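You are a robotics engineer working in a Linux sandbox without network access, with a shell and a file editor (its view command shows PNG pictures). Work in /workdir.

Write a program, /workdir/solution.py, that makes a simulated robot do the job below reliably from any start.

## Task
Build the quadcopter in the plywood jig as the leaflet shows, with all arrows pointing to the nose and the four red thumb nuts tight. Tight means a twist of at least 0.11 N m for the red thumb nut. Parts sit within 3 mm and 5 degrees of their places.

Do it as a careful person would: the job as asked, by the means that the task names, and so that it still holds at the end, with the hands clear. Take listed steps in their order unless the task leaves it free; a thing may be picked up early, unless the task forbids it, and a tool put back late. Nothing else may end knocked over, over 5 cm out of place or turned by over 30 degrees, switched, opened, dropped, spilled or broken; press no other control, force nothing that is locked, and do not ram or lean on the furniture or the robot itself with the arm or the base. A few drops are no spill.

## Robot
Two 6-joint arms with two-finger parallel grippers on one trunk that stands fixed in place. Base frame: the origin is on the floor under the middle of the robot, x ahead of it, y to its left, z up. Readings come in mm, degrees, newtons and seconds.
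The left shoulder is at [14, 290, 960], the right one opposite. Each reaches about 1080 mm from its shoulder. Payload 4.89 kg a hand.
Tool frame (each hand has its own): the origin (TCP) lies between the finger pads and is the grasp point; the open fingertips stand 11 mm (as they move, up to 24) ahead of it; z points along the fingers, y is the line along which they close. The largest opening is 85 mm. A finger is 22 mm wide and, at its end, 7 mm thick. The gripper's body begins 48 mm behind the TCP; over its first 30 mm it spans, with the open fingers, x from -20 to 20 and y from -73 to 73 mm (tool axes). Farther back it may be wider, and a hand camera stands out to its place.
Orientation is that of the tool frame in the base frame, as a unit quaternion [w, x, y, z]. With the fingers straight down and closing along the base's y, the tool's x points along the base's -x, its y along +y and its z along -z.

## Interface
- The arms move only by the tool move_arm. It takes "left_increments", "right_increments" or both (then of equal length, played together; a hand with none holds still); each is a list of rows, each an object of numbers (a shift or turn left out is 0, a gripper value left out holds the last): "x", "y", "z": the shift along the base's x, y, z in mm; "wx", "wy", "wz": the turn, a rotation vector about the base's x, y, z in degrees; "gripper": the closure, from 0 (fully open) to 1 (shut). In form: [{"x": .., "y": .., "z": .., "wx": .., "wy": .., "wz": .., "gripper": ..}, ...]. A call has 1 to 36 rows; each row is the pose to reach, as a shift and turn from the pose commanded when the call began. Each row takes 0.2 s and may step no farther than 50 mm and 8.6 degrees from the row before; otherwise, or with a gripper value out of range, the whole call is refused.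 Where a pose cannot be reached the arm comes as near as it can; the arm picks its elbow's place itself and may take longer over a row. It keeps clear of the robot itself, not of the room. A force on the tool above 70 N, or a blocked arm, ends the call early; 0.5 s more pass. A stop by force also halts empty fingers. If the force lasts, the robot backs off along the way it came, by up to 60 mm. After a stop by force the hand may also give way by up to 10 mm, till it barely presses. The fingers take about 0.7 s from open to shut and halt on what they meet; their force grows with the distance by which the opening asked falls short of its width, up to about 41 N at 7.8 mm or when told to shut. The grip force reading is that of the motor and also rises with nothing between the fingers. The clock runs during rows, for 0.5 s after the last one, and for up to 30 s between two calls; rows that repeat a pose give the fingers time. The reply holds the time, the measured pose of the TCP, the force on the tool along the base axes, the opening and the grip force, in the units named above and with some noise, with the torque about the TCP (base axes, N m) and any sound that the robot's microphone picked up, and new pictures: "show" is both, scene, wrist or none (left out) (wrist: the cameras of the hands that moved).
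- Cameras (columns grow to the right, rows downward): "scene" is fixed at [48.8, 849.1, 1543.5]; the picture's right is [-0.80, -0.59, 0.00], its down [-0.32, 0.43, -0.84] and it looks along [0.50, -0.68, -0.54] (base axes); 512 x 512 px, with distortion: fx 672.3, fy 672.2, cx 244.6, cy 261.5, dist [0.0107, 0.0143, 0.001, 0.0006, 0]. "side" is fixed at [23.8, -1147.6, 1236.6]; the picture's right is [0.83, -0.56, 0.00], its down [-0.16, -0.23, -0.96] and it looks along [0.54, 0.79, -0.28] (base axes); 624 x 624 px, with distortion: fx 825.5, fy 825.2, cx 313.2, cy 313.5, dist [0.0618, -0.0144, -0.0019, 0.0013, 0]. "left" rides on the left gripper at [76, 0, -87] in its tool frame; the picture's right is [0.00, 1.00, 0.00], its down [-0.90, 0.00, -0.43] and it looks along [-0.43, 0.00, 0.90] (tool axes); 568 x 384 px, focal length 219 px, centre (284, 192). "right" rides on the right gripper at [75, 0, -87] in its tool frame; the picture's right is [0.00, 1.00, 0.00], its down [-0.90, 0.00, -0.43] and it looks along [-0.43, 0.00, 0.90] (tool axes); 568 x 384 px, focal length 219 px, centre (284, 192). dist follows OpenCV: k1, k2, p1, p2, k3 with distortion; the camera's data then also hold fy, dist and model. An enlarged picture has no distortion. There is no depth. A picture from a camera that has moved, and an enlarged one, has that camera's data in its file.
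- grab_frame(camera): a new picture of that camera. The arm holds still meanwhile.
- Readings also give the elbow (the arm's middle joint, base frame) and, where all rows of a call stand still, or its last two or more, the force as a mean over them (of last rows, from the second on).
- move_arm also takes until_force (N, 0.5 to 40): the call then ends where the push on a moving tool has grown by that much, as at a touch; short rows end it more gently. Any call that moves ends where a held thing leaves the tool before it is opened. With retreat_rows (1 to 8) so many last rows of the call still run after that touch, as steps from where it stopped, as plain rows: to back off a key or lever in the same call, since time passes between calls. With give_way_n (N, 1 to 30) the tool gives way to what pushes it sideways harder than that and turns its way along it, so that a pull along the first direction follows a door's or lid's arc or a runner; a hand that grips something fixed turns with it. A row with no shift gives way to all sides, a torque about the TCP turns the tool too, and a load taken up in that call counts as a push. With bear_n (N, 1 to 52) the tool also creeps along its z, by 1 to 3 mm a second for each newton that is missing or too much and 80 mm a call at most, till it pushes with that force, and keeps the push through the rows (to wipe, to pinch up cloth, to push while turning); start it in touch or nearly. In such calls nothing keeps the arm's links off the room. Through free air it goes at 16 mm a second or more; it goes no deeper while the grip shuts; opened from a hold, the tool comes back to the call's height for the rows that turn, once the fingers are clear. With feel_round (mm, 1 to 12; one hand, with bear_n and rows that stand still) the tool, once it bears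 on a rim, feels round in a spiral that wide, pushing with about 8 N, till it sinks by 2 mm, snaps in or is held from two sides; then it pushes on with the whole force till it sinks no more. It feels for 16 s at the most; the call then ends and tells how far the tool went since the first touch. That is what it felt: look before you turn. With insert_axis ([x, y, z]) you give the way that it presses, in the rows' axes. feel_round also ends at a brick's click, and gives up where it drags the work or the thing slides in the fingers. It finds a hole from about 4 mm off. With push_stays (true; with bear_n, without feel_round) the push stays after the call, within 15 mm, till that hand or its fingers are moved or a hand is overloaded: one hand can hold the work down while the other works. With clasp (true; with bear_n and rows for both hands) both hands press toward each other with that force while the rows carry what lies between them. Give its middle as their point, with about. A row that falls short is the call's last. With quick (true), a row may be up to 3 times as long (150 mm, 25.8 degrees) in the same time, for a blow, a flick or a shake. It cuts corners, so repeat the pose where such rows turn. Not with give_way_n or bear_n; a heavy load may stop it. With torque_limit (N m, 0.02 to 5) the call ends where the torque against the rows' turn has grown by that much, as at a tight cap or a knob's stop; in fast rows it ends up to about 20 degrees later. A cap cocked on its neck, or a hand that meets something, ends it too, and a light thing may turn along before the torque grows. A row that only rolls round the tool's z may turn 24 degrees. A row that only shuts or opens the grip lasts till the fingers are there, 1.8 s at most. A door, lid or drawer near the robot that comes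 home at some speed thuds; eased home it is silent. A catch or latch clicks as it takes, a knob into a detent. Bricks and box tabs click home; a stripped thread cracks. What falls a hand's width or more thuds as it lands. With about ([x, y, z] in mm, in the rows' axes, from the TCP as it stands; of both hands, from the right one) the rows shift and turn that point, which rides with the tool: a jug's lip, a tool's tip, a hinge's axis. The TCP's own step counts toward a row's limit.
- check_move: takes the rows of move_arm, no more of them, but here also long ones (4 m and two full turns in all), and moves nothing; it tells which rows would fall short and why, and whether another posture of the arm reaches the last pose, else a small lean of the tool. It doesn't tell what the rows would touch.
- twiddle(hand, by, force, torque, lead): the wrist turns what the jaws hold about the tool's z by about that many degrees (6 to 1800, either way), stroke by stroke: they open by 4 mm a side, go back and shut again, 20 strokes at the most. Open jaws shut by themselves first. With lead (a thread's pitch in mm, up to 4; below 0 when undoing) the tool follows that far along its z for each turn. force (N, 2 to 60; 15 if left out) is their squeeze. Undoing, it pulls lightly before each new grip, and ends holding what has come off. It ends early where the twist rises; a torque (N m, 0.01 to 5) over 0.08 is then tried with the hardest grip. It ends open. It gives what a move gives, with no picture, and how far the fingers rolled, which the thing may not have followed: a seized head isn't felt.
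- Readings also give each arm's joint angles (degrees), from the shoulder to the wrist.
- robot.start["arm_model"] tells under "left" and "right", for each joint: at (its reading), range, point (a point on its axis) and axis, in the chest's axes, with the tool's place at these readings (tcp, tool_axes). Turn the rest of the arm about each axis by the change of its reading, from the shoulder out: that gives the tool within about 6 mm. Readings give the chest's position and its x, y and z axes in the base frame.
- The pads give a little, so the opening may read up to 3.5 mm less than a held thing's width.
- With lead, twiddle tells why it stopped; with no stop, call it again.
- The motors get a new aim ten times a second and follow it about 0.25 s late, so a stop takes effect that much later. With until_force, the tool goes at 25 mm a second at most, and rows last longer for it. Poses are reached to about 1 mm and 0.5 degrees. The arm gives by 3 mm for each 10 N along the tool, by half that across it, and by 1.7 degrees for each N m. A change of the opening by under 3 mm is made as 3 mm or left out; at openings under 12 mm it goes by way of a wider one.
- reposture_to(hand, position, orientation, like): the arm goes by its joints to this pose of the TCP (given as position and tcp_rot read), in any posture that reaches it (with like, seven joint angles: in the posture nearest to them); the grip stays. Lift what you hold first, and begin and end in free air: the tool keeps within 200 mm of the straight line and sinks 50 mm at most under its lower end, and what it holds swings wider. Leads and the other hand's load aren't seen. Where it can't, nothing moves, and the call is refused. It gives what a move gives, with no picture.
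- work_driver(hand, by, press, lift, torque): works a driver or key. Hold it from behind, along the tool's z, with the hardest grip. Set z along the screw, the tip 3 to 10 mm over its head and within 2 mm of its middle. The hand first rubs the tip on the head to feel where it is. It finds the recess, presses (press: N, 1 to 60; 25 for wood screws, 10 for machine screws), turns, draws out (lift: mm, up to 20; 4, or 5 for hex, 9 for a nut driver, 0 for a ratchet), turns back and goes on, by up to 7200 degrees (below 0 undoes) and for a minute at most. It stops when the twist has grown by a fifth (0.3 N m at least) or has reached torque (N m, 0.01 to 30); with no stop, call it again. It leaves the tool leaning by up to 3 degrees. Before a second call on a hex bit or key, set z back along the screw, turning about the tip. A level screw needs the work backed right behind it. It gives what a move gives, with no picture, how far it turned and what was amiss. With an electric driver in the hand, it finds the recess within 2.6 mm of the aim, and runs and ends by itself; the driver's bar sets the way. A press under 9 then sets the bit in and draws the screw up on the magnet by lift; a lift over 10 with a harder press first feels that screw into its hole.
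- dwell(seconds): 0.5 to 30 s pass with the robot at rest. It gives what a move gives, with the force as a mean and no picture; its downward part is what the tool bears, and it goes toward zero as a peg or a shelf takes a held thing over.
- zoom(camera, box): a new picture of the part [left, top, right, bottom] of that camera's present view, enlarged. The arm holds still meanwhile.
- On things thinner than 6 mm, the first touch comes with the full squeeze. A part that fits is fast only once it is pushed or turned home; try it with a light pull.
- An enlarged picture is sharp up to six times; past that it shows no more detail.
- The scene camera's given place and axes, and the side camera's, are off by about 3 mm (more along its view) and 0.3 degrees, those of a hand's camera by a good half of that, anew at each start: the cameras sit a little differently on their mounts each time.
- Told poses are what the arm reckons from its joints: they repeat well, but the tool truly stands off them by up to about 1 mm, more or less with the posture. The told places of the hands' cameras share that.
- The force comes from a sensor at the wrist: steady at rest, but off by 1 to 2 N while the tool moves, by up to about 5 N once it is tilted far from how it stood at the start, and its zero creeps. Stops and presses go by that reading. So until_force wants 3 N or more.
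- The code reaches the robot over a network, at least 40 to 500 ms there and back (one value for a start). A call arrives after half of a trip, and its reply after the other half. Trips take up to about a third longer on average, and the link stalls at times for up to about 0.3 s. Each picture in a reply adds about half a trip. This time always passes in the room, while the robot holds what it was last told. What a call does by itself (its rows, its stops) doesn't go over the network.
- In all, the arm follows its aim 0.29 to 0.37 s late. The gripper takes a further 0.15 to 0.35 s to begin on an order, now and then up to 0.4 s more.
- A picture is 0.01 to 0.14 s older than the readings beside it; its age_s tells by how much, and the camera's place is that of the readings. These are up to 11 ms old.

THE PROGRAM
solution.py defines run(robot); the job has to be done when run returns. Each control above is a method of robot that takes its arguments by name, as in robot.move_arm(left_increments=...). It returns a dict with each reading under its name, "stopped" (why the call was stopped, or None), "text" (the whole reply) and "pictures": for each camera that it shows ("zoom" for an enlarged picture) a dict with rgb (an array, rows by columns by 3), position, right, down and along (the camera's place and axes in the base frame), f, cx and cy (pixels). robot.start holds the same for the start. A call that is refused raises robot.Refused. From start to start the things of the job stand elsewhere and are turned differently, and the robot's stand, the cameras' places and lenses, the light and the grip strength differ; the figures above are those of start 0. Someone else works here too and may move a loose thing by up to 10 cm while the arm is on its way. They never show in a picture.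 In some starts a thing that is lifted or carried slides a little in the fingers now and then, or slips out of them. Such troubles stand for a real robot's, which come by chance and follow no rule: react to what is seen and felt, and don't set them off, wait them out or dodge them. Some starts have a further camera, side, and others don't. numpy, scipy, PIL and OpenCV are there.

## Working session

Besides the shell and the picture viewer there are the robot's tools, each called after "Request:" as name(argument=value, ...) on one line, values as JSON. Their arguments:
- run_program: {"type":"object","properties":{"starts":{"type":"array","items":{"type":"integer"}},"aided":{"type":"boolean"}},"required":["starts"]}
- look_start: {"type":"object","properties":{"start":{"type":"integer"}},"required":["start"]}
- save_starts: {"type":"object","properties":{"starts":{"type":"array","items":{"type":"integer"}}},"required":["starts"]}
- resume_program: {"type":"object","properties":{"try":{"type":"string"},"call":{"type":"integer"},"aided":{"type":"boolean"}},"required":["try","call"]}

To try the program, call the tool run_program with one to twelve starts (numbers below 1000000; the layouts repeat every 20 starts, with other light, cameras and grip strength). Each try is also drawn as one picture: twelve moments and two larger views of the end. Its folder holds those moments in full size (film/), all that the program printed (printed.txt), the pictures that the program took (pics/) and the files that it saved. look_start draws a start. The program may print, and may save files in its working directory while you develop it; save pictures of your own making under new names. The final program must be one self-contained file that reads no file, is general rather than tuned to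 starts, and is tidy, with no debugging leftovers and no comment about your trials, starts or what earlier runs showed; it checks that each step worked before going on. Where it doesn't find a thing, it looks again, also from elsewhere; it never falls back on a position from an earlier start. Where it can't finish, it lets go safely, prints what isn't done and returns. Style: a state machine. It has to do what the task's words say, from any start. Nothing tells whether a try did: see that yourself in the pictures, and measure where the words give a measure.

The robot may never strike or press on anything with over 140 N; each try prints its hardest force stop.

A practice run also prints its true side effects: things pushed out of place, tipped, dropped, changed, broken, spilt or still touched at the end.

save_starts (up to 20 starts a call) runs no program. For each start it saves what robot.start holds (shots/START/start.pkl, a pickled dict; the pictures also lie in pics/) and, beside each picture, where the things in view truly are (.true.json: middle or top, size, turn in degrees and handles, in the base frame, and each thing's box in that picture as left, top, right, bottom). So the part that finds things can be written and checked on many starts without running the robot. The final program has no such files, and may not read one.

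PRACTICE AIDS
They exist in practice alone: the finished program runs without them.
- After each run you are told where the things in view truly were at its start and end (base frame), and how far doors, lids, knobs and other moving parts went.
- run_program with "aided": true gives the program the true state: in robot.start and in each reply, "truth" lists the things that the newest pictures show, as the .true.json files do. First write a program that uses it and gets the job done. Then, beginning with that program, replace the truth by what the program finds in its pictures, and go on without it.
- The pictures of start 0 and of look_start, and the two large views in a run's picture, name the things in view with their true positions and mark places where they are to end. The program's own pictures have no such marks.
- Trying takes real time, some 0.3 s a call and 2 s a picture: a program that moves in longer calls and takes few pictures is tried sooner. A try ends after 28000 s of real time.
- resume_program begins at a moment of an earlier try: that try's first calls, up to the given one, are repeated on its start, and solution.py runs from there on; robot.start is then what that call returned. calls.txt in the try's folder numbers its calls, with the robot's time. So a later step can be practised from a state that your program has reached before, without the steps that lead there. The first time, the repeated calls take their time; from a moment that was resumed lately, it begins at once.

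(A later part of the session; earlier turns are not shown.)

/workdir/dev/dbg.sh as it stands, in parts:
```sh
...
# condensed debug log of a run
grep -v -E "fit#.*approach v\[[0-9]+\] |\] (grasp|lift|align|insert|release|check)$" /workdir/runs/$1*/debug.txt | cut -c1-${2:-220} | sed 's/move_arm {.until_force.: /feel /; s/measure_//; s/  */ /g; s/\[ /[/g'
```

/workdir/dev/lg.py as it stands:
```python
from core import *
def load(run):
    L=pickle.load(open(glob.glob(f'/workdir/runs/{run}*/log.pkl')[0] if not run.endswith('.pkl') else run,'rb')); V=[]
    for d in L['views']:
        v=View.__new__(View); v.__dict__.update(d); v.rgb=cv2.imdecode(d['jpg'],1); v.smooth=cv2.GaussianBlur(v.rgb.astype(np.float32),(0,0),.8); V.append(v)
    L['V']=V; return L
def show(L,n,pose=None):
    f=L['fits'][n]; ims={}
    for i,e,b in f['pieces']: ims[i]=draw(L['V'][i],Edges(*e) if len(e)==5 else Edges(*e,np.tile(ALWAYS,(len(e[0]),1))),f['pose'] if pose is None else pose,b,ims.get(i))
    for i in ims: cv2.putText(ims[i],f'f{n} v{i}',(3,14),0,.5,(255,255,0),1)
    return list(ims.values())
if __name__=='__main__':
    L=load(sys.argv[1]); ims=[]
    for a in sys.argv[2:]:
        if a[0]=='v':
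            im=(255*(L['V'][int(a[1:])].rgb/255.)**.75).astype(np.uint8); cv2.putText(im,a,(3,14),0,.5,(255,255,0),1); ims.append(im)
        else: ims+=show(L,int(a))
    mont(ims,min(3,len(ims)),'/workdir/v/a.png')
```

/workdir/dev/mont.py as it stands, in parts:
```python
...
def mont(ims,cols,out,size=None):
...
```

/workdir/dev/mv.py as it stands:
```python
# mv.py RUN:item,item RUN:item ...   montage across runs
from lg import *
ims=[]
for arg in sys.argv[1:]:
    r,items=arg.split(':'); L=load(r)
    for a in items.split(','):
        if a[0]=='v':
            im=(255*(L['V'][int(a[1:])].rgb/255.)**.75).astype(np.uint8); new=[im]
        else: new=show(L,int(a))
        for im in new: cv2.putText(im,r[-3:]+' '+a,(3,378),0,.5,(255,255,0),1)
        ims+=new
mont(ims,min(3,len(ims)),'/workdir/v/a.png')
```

View /workdir/v/a.png

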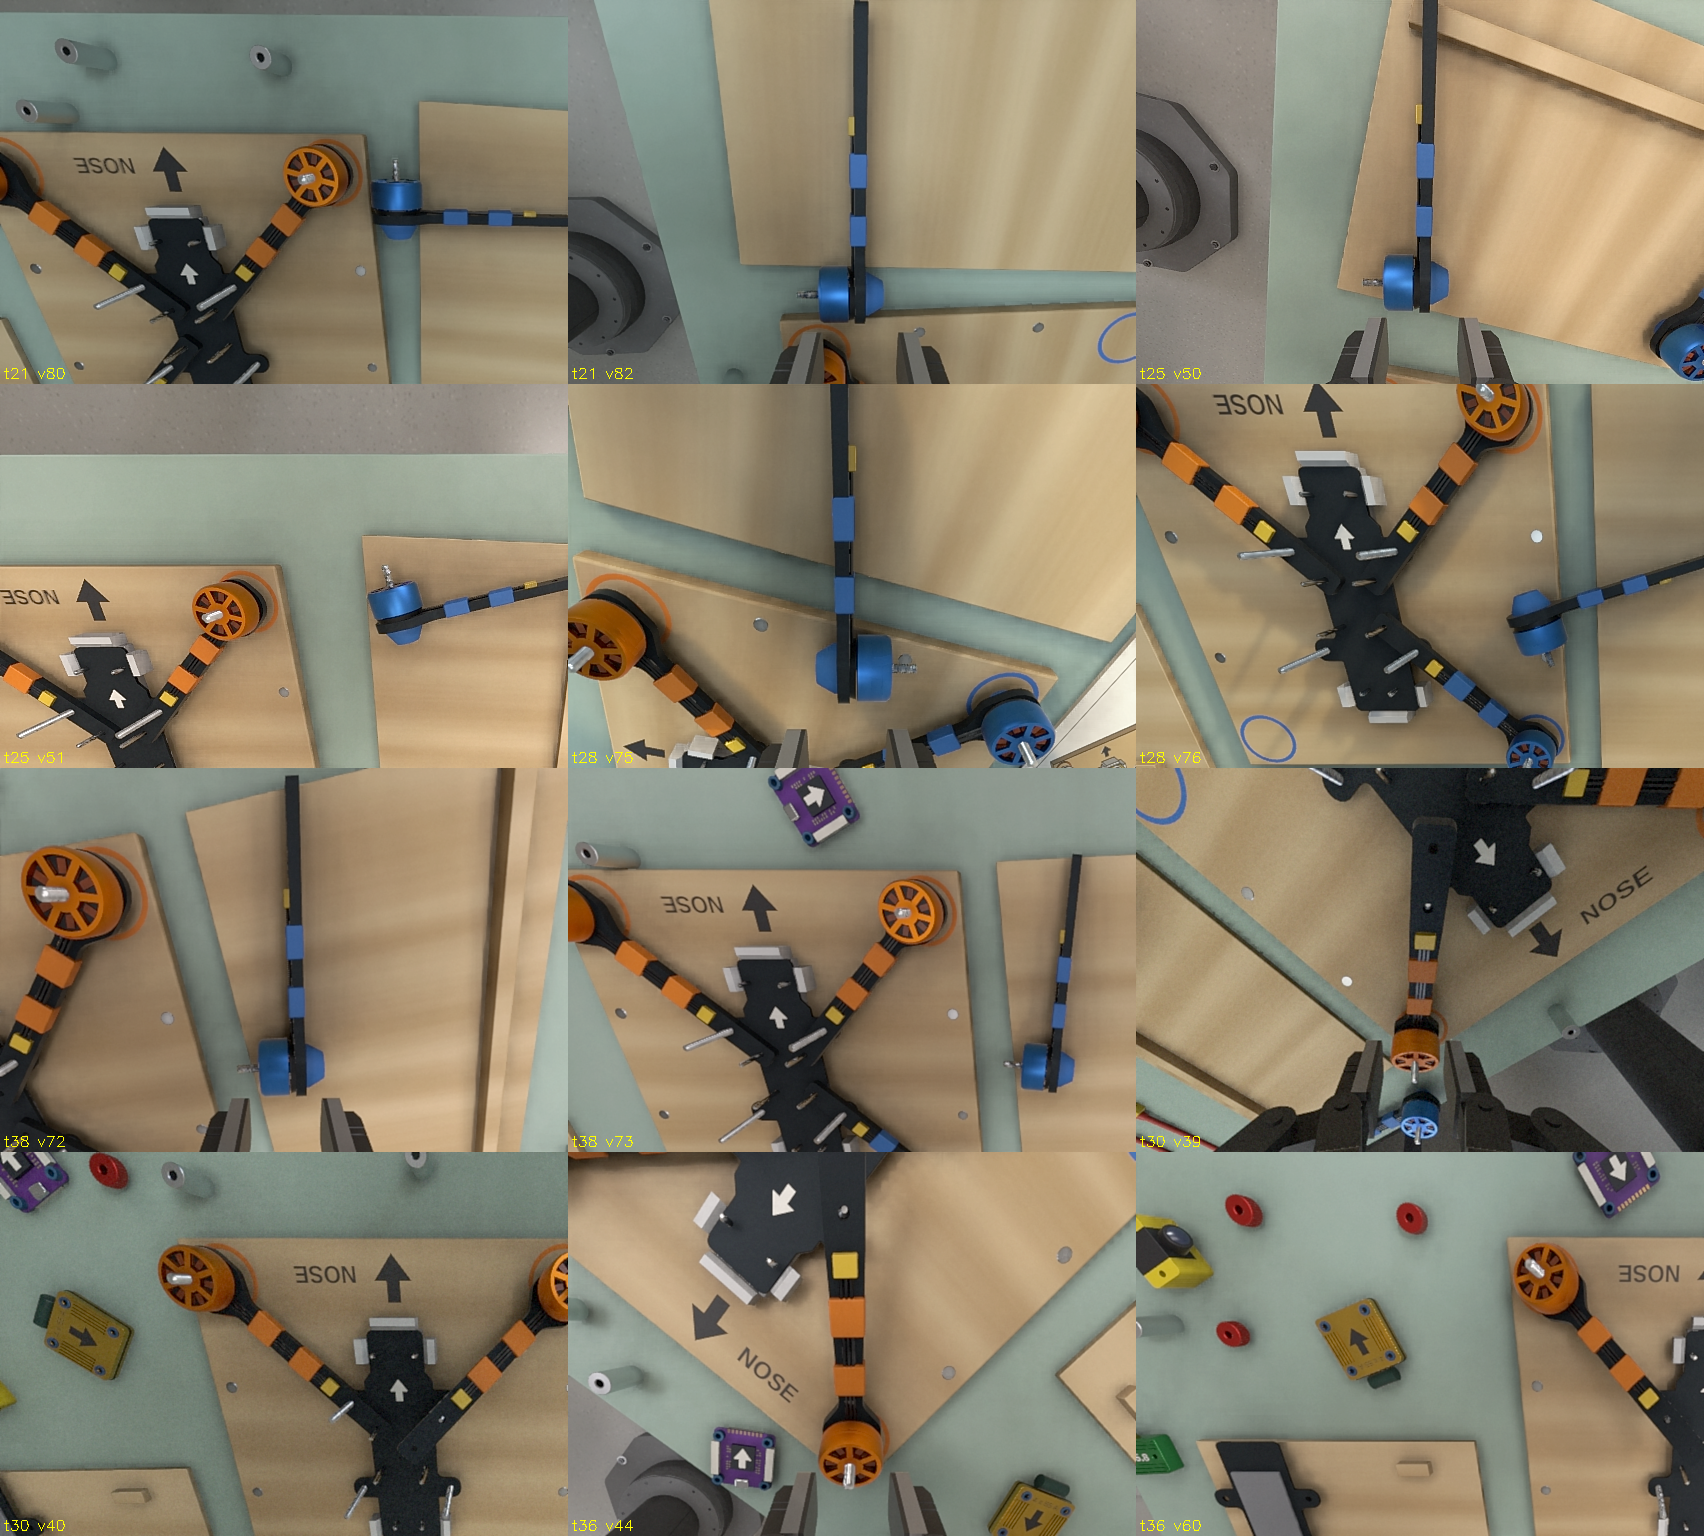

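```bash
cd /workdir; grep -E "DROPPED|CLOSE|SCAN" runs/020_start{22,24,34}/debug.txt | sed 's/runs\/020_start//; s/\/debug.txt//; s/  */ /g' | awk '/SCAN/{printf "\n%s %s %s %s", substr($1,1,2), $(NF-2), $(NF-1), $NF} /DROPPED/{printf " %s", substr($0, index($0,"DROPPED")+8, 60)} /CLOSE/{printf " v%s", $NF}'
```

```text
22 SCAN [59, 60] speed controller [784. 51. 757.] jig [ 2. 78. 4.] yaw -136.0 v61
22 SCAN [65, 66] flight controller [724. -71. 744.] jig [ 62. 200. -9.] yaw -
22 SCAN [70, 71] camera pod [788. -60. 759.] jig [ -2. 189. 6.] yaw 131.0 til v72 v73
22 SCAN [76, 77] video transmitter [ 643. -196. 756.] jig [143. 324. 3.] yaw  v78 v79
22 SCAN [83, 84] spacer [730. 167. 758.] jig [ 55. -38. 5.] yaw 46.0 tilt 90  v85 v86
22 SCAN [90, 91] spacer [ 650. -121. 746.] jig [136. 249. -7.] yaw -75.0 tilt v92
22 SCAN [96, 97] spacer [643. 212. 755.] jig [142. -84. 2.] yaw -18.0 tilt 0  v98 v99
22 SCAN [102, 103] spacer [ 833. -281. 755.] jig [-47. 410. 2.] yaw 153.0 tilt  v104 v105
22 SCAN [109, 110] battery deck [778. -6. 757.] jig [ 8. 135. 4.] yaw -110.0 ti v111
22 SCAN [114, 115] thumb nut not in view
22 SCAN [119, 120] thumb nut [628. 142. 746.] jig [158. -14. -7.] yaw -44.0 til v121
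22 SCAN [125, 126] thumb nut not in view
22 SCAN [130, 131] thumb nut [755. 25. 771.] jig [ 31. 104. 18.] yaw -17.0 tilt v132 v133
24 SCAN [69, 70] speed controller [ 705. -309. 745.] jig [ 81. 289. -8.] yaw  v71
24 SCAN [74, 75] flight controller [ 712. -200. 744.] jig [ 74. 180. -8.] yaw v76 v77
24 SCAN [80, 81] camera pod [ 658. -453. 752.] jig [128. 433. -1.] yaw 91.0 t v82 v83
24 SCAN [90, 91] video transmitter [ 689. -391. 756.] jig [ 97. 371. 3.] yaw  v92 v93
24 SCAN [97, 98] spacer [740. -38. 778.] jig [47. 18. 26.] yaw 29.0 tilt 0 [7 v99 v100
24 SCAN [104, 105] spacer [621. -14. 755.] jig [166. -6. 3.] yaw 31.0 tilt 0 [7 v106 v107
24 SCAN [111, 112] spacer [ 696. -211. 764.] jig [ 90. 191. 12.] yaw 87.0 tilt  v113 v114
24 SCAN [118, 119] spacer [829. -8. 769.] jig [-42. -12. 17.] yaw 95.0 tilt 90  v120 v121
24 SCAN [124, 125] battery deck [ 898. -343. 756.] jig [-112. 323. 3.] yaw -82. v126 v127
24 SCAN [131, 132] thumb nut [733. -18. 769.] jig [54. -2. 17.] yaw -124.0 tilt v133 v134
24 SCAN [138, 139] thumb nut not in view
24 SCAN [143, 144] thumb nut [ 772. -308. 746.] jig [ 14. 288. -7.] yaw 164.0 t v145
24 SCAN [149, 150] thumb nut not in view
34 SCAN [64, 65] speed controller [754. -26. 757.] jig [ 30. 106. 4.] yaw -10 v66
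34 SCAN [70, 71] flight controller [ 636. -184. 745.] jig [148. 264. -8.] yaw v72 v73
34 SCAN [76, 77] camera pod [ 741. -331. 752.] jig [ 43. 411. -1.] yaw -164.0 v78 v79
34 SCAN [82, 83] video transmitter [ 759. -320. 754.] jig [ 25. 400. 1.] yaw  v84 v85
34 SCAN [89, 90] spacer [660. -86. 755.] jig [124. 166. 2.] yaw -97.0 tilt 0  v91 v92
34 SCAN [96, 97] spacer [675. 23. 758.] jig [109. 57. 5.] yaw -54.0 tilt 90 [ v98
34 SCAN [102, 103] spacer [755. -40. 778.] jig [ 29. 120. 25.] yaw -12.0 tilt 0 v104 v105
34 SCAN [109, 110] spacer [757. 17. 758.] jig [27. 63. 5.] yaw 127.0 tilt 90 [7 v111
34 SCAN [115, 116] battery deck [790. 0. 785.] jig [-6. 80. 32.] yaw -97.0 tilt v117
34 SCAN [121, 122] thumb nut not in view
34 SCAN [125, 126] thumb nut not in view
34 SCAN [130, 131] thumb nut [790. 29. 760.] jig [-6. 51. 7.] yaw -8.0 tilt 90  v132 v133
34 SCAN [137, 138] thumb nut [635. 116. 746.] jig [149. -36. -7.] yaw 87.0 tilt v139 v140
```

```bash
cd /workdir/dev; python mv.py 020_start22:v72,v73,v85,v92,v111,v132 020_start24:v99,v120,v133 020_start34:v84,v117,v132
```

```text
(no output)
```

View /workdir/v/a.png

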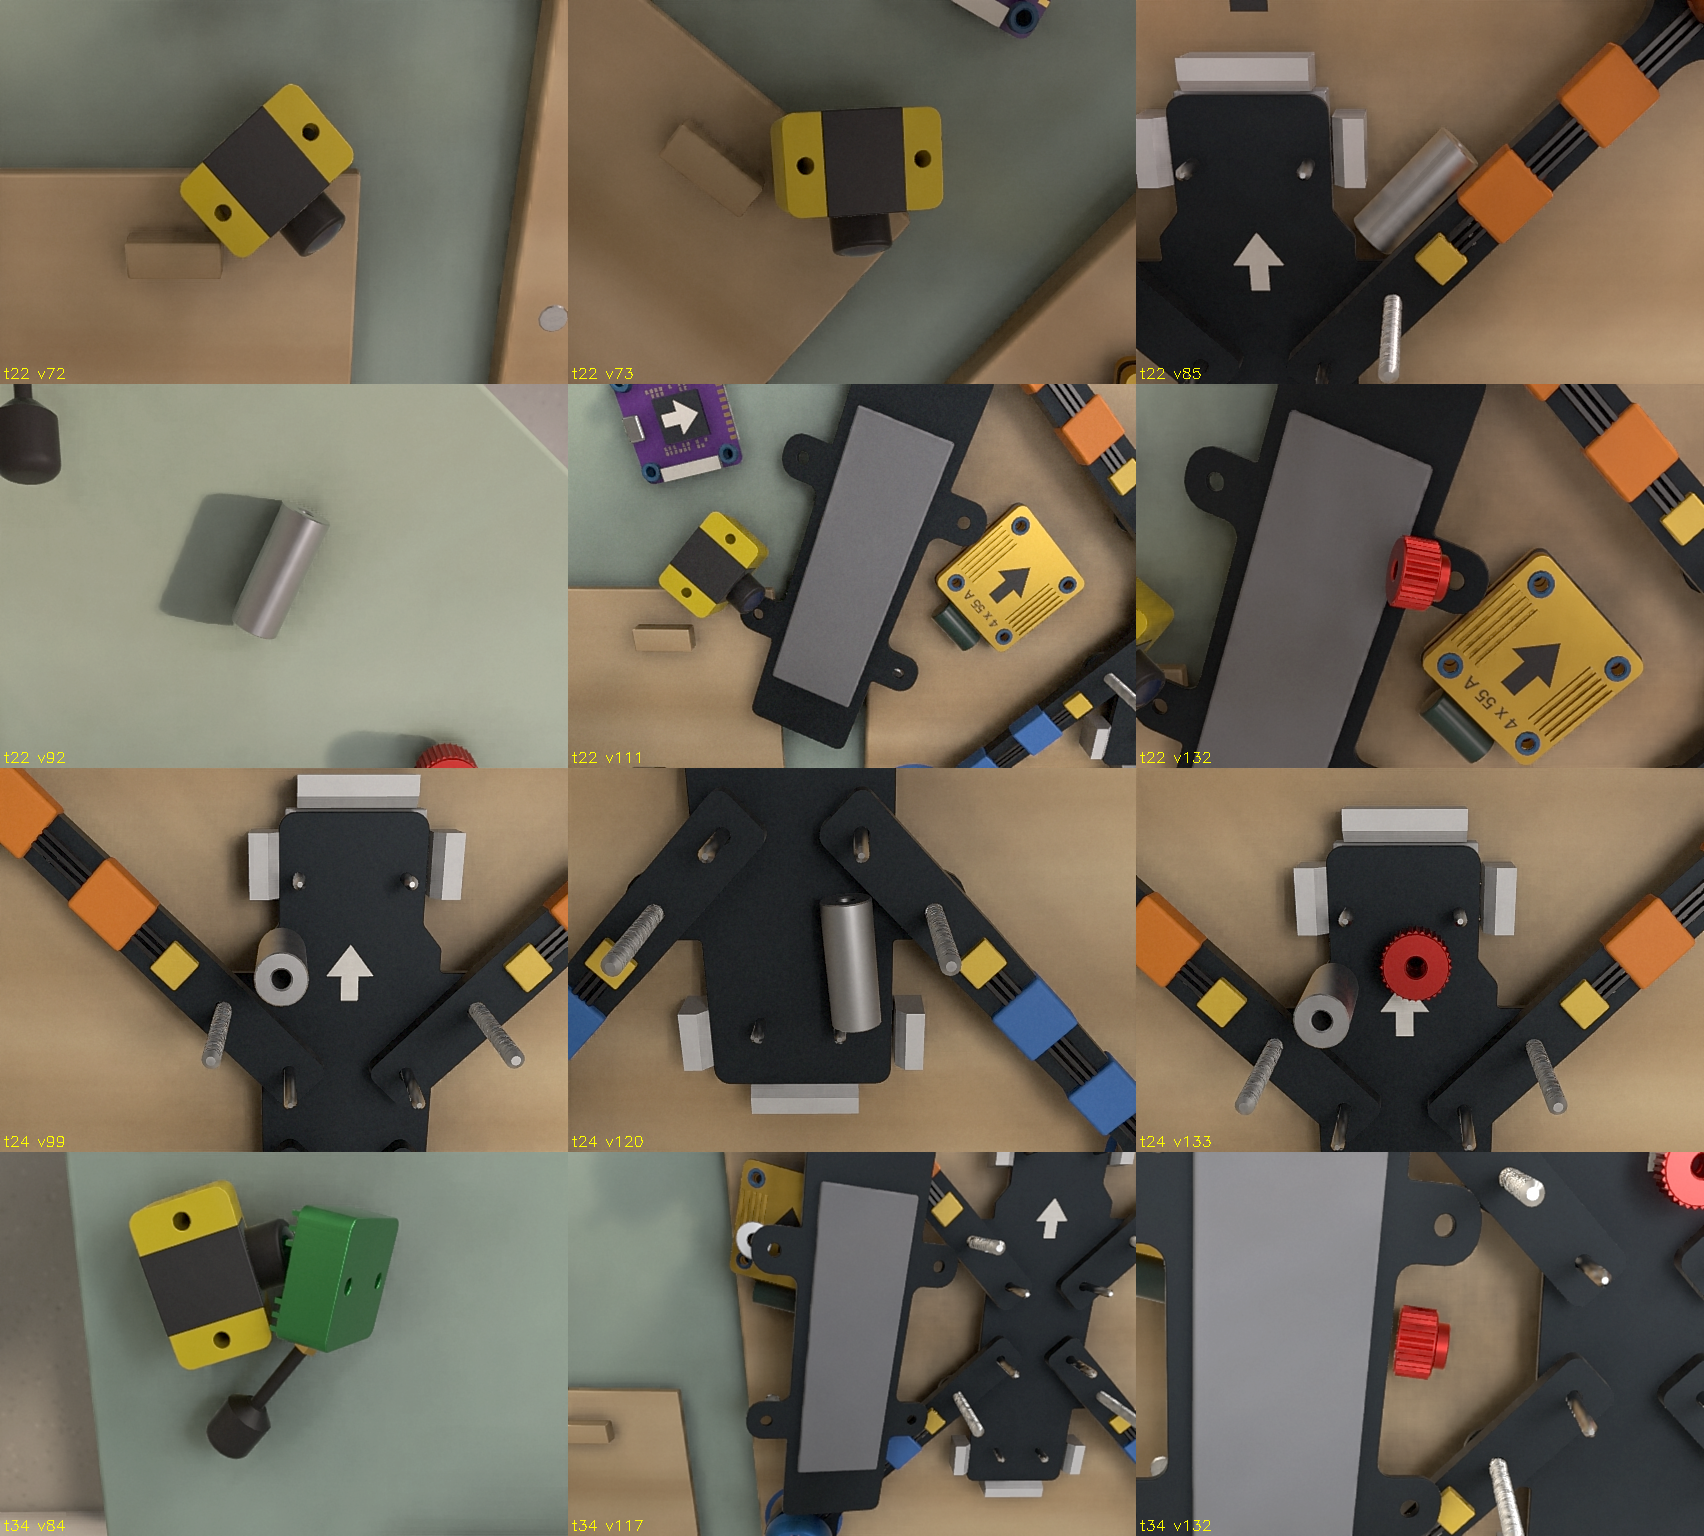

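```bash
cd /workdir/dev; cat > t57.py <<'E'
from lg import *
ims=[]
def crop(r,n,box):
    L=load(r); im=(255*(L['V'][n].rgb/255.)**.65).astype(np.uint8); x0,y0,x1,y1=box
    ims.append(cv2.resize(im[y0:y1,x0:x1],(568,384),interpolation=cv2.INTER_CUBIC))
crop('020_start28',75,(180,240,380,375)); crop('020_start34',132,(220,140,370,241)); crop('020_start34',85,(100,60,468,309))
L=load('020_start22')
for n in (57,58,63,64,68,69): ims.append((255*(L['V'][n].rgb/255.)**.65).astype(np.uint8))
mont(ims,3,'/workdir/v/a.png')
E
python t57.py
```

```text
(no output)
```

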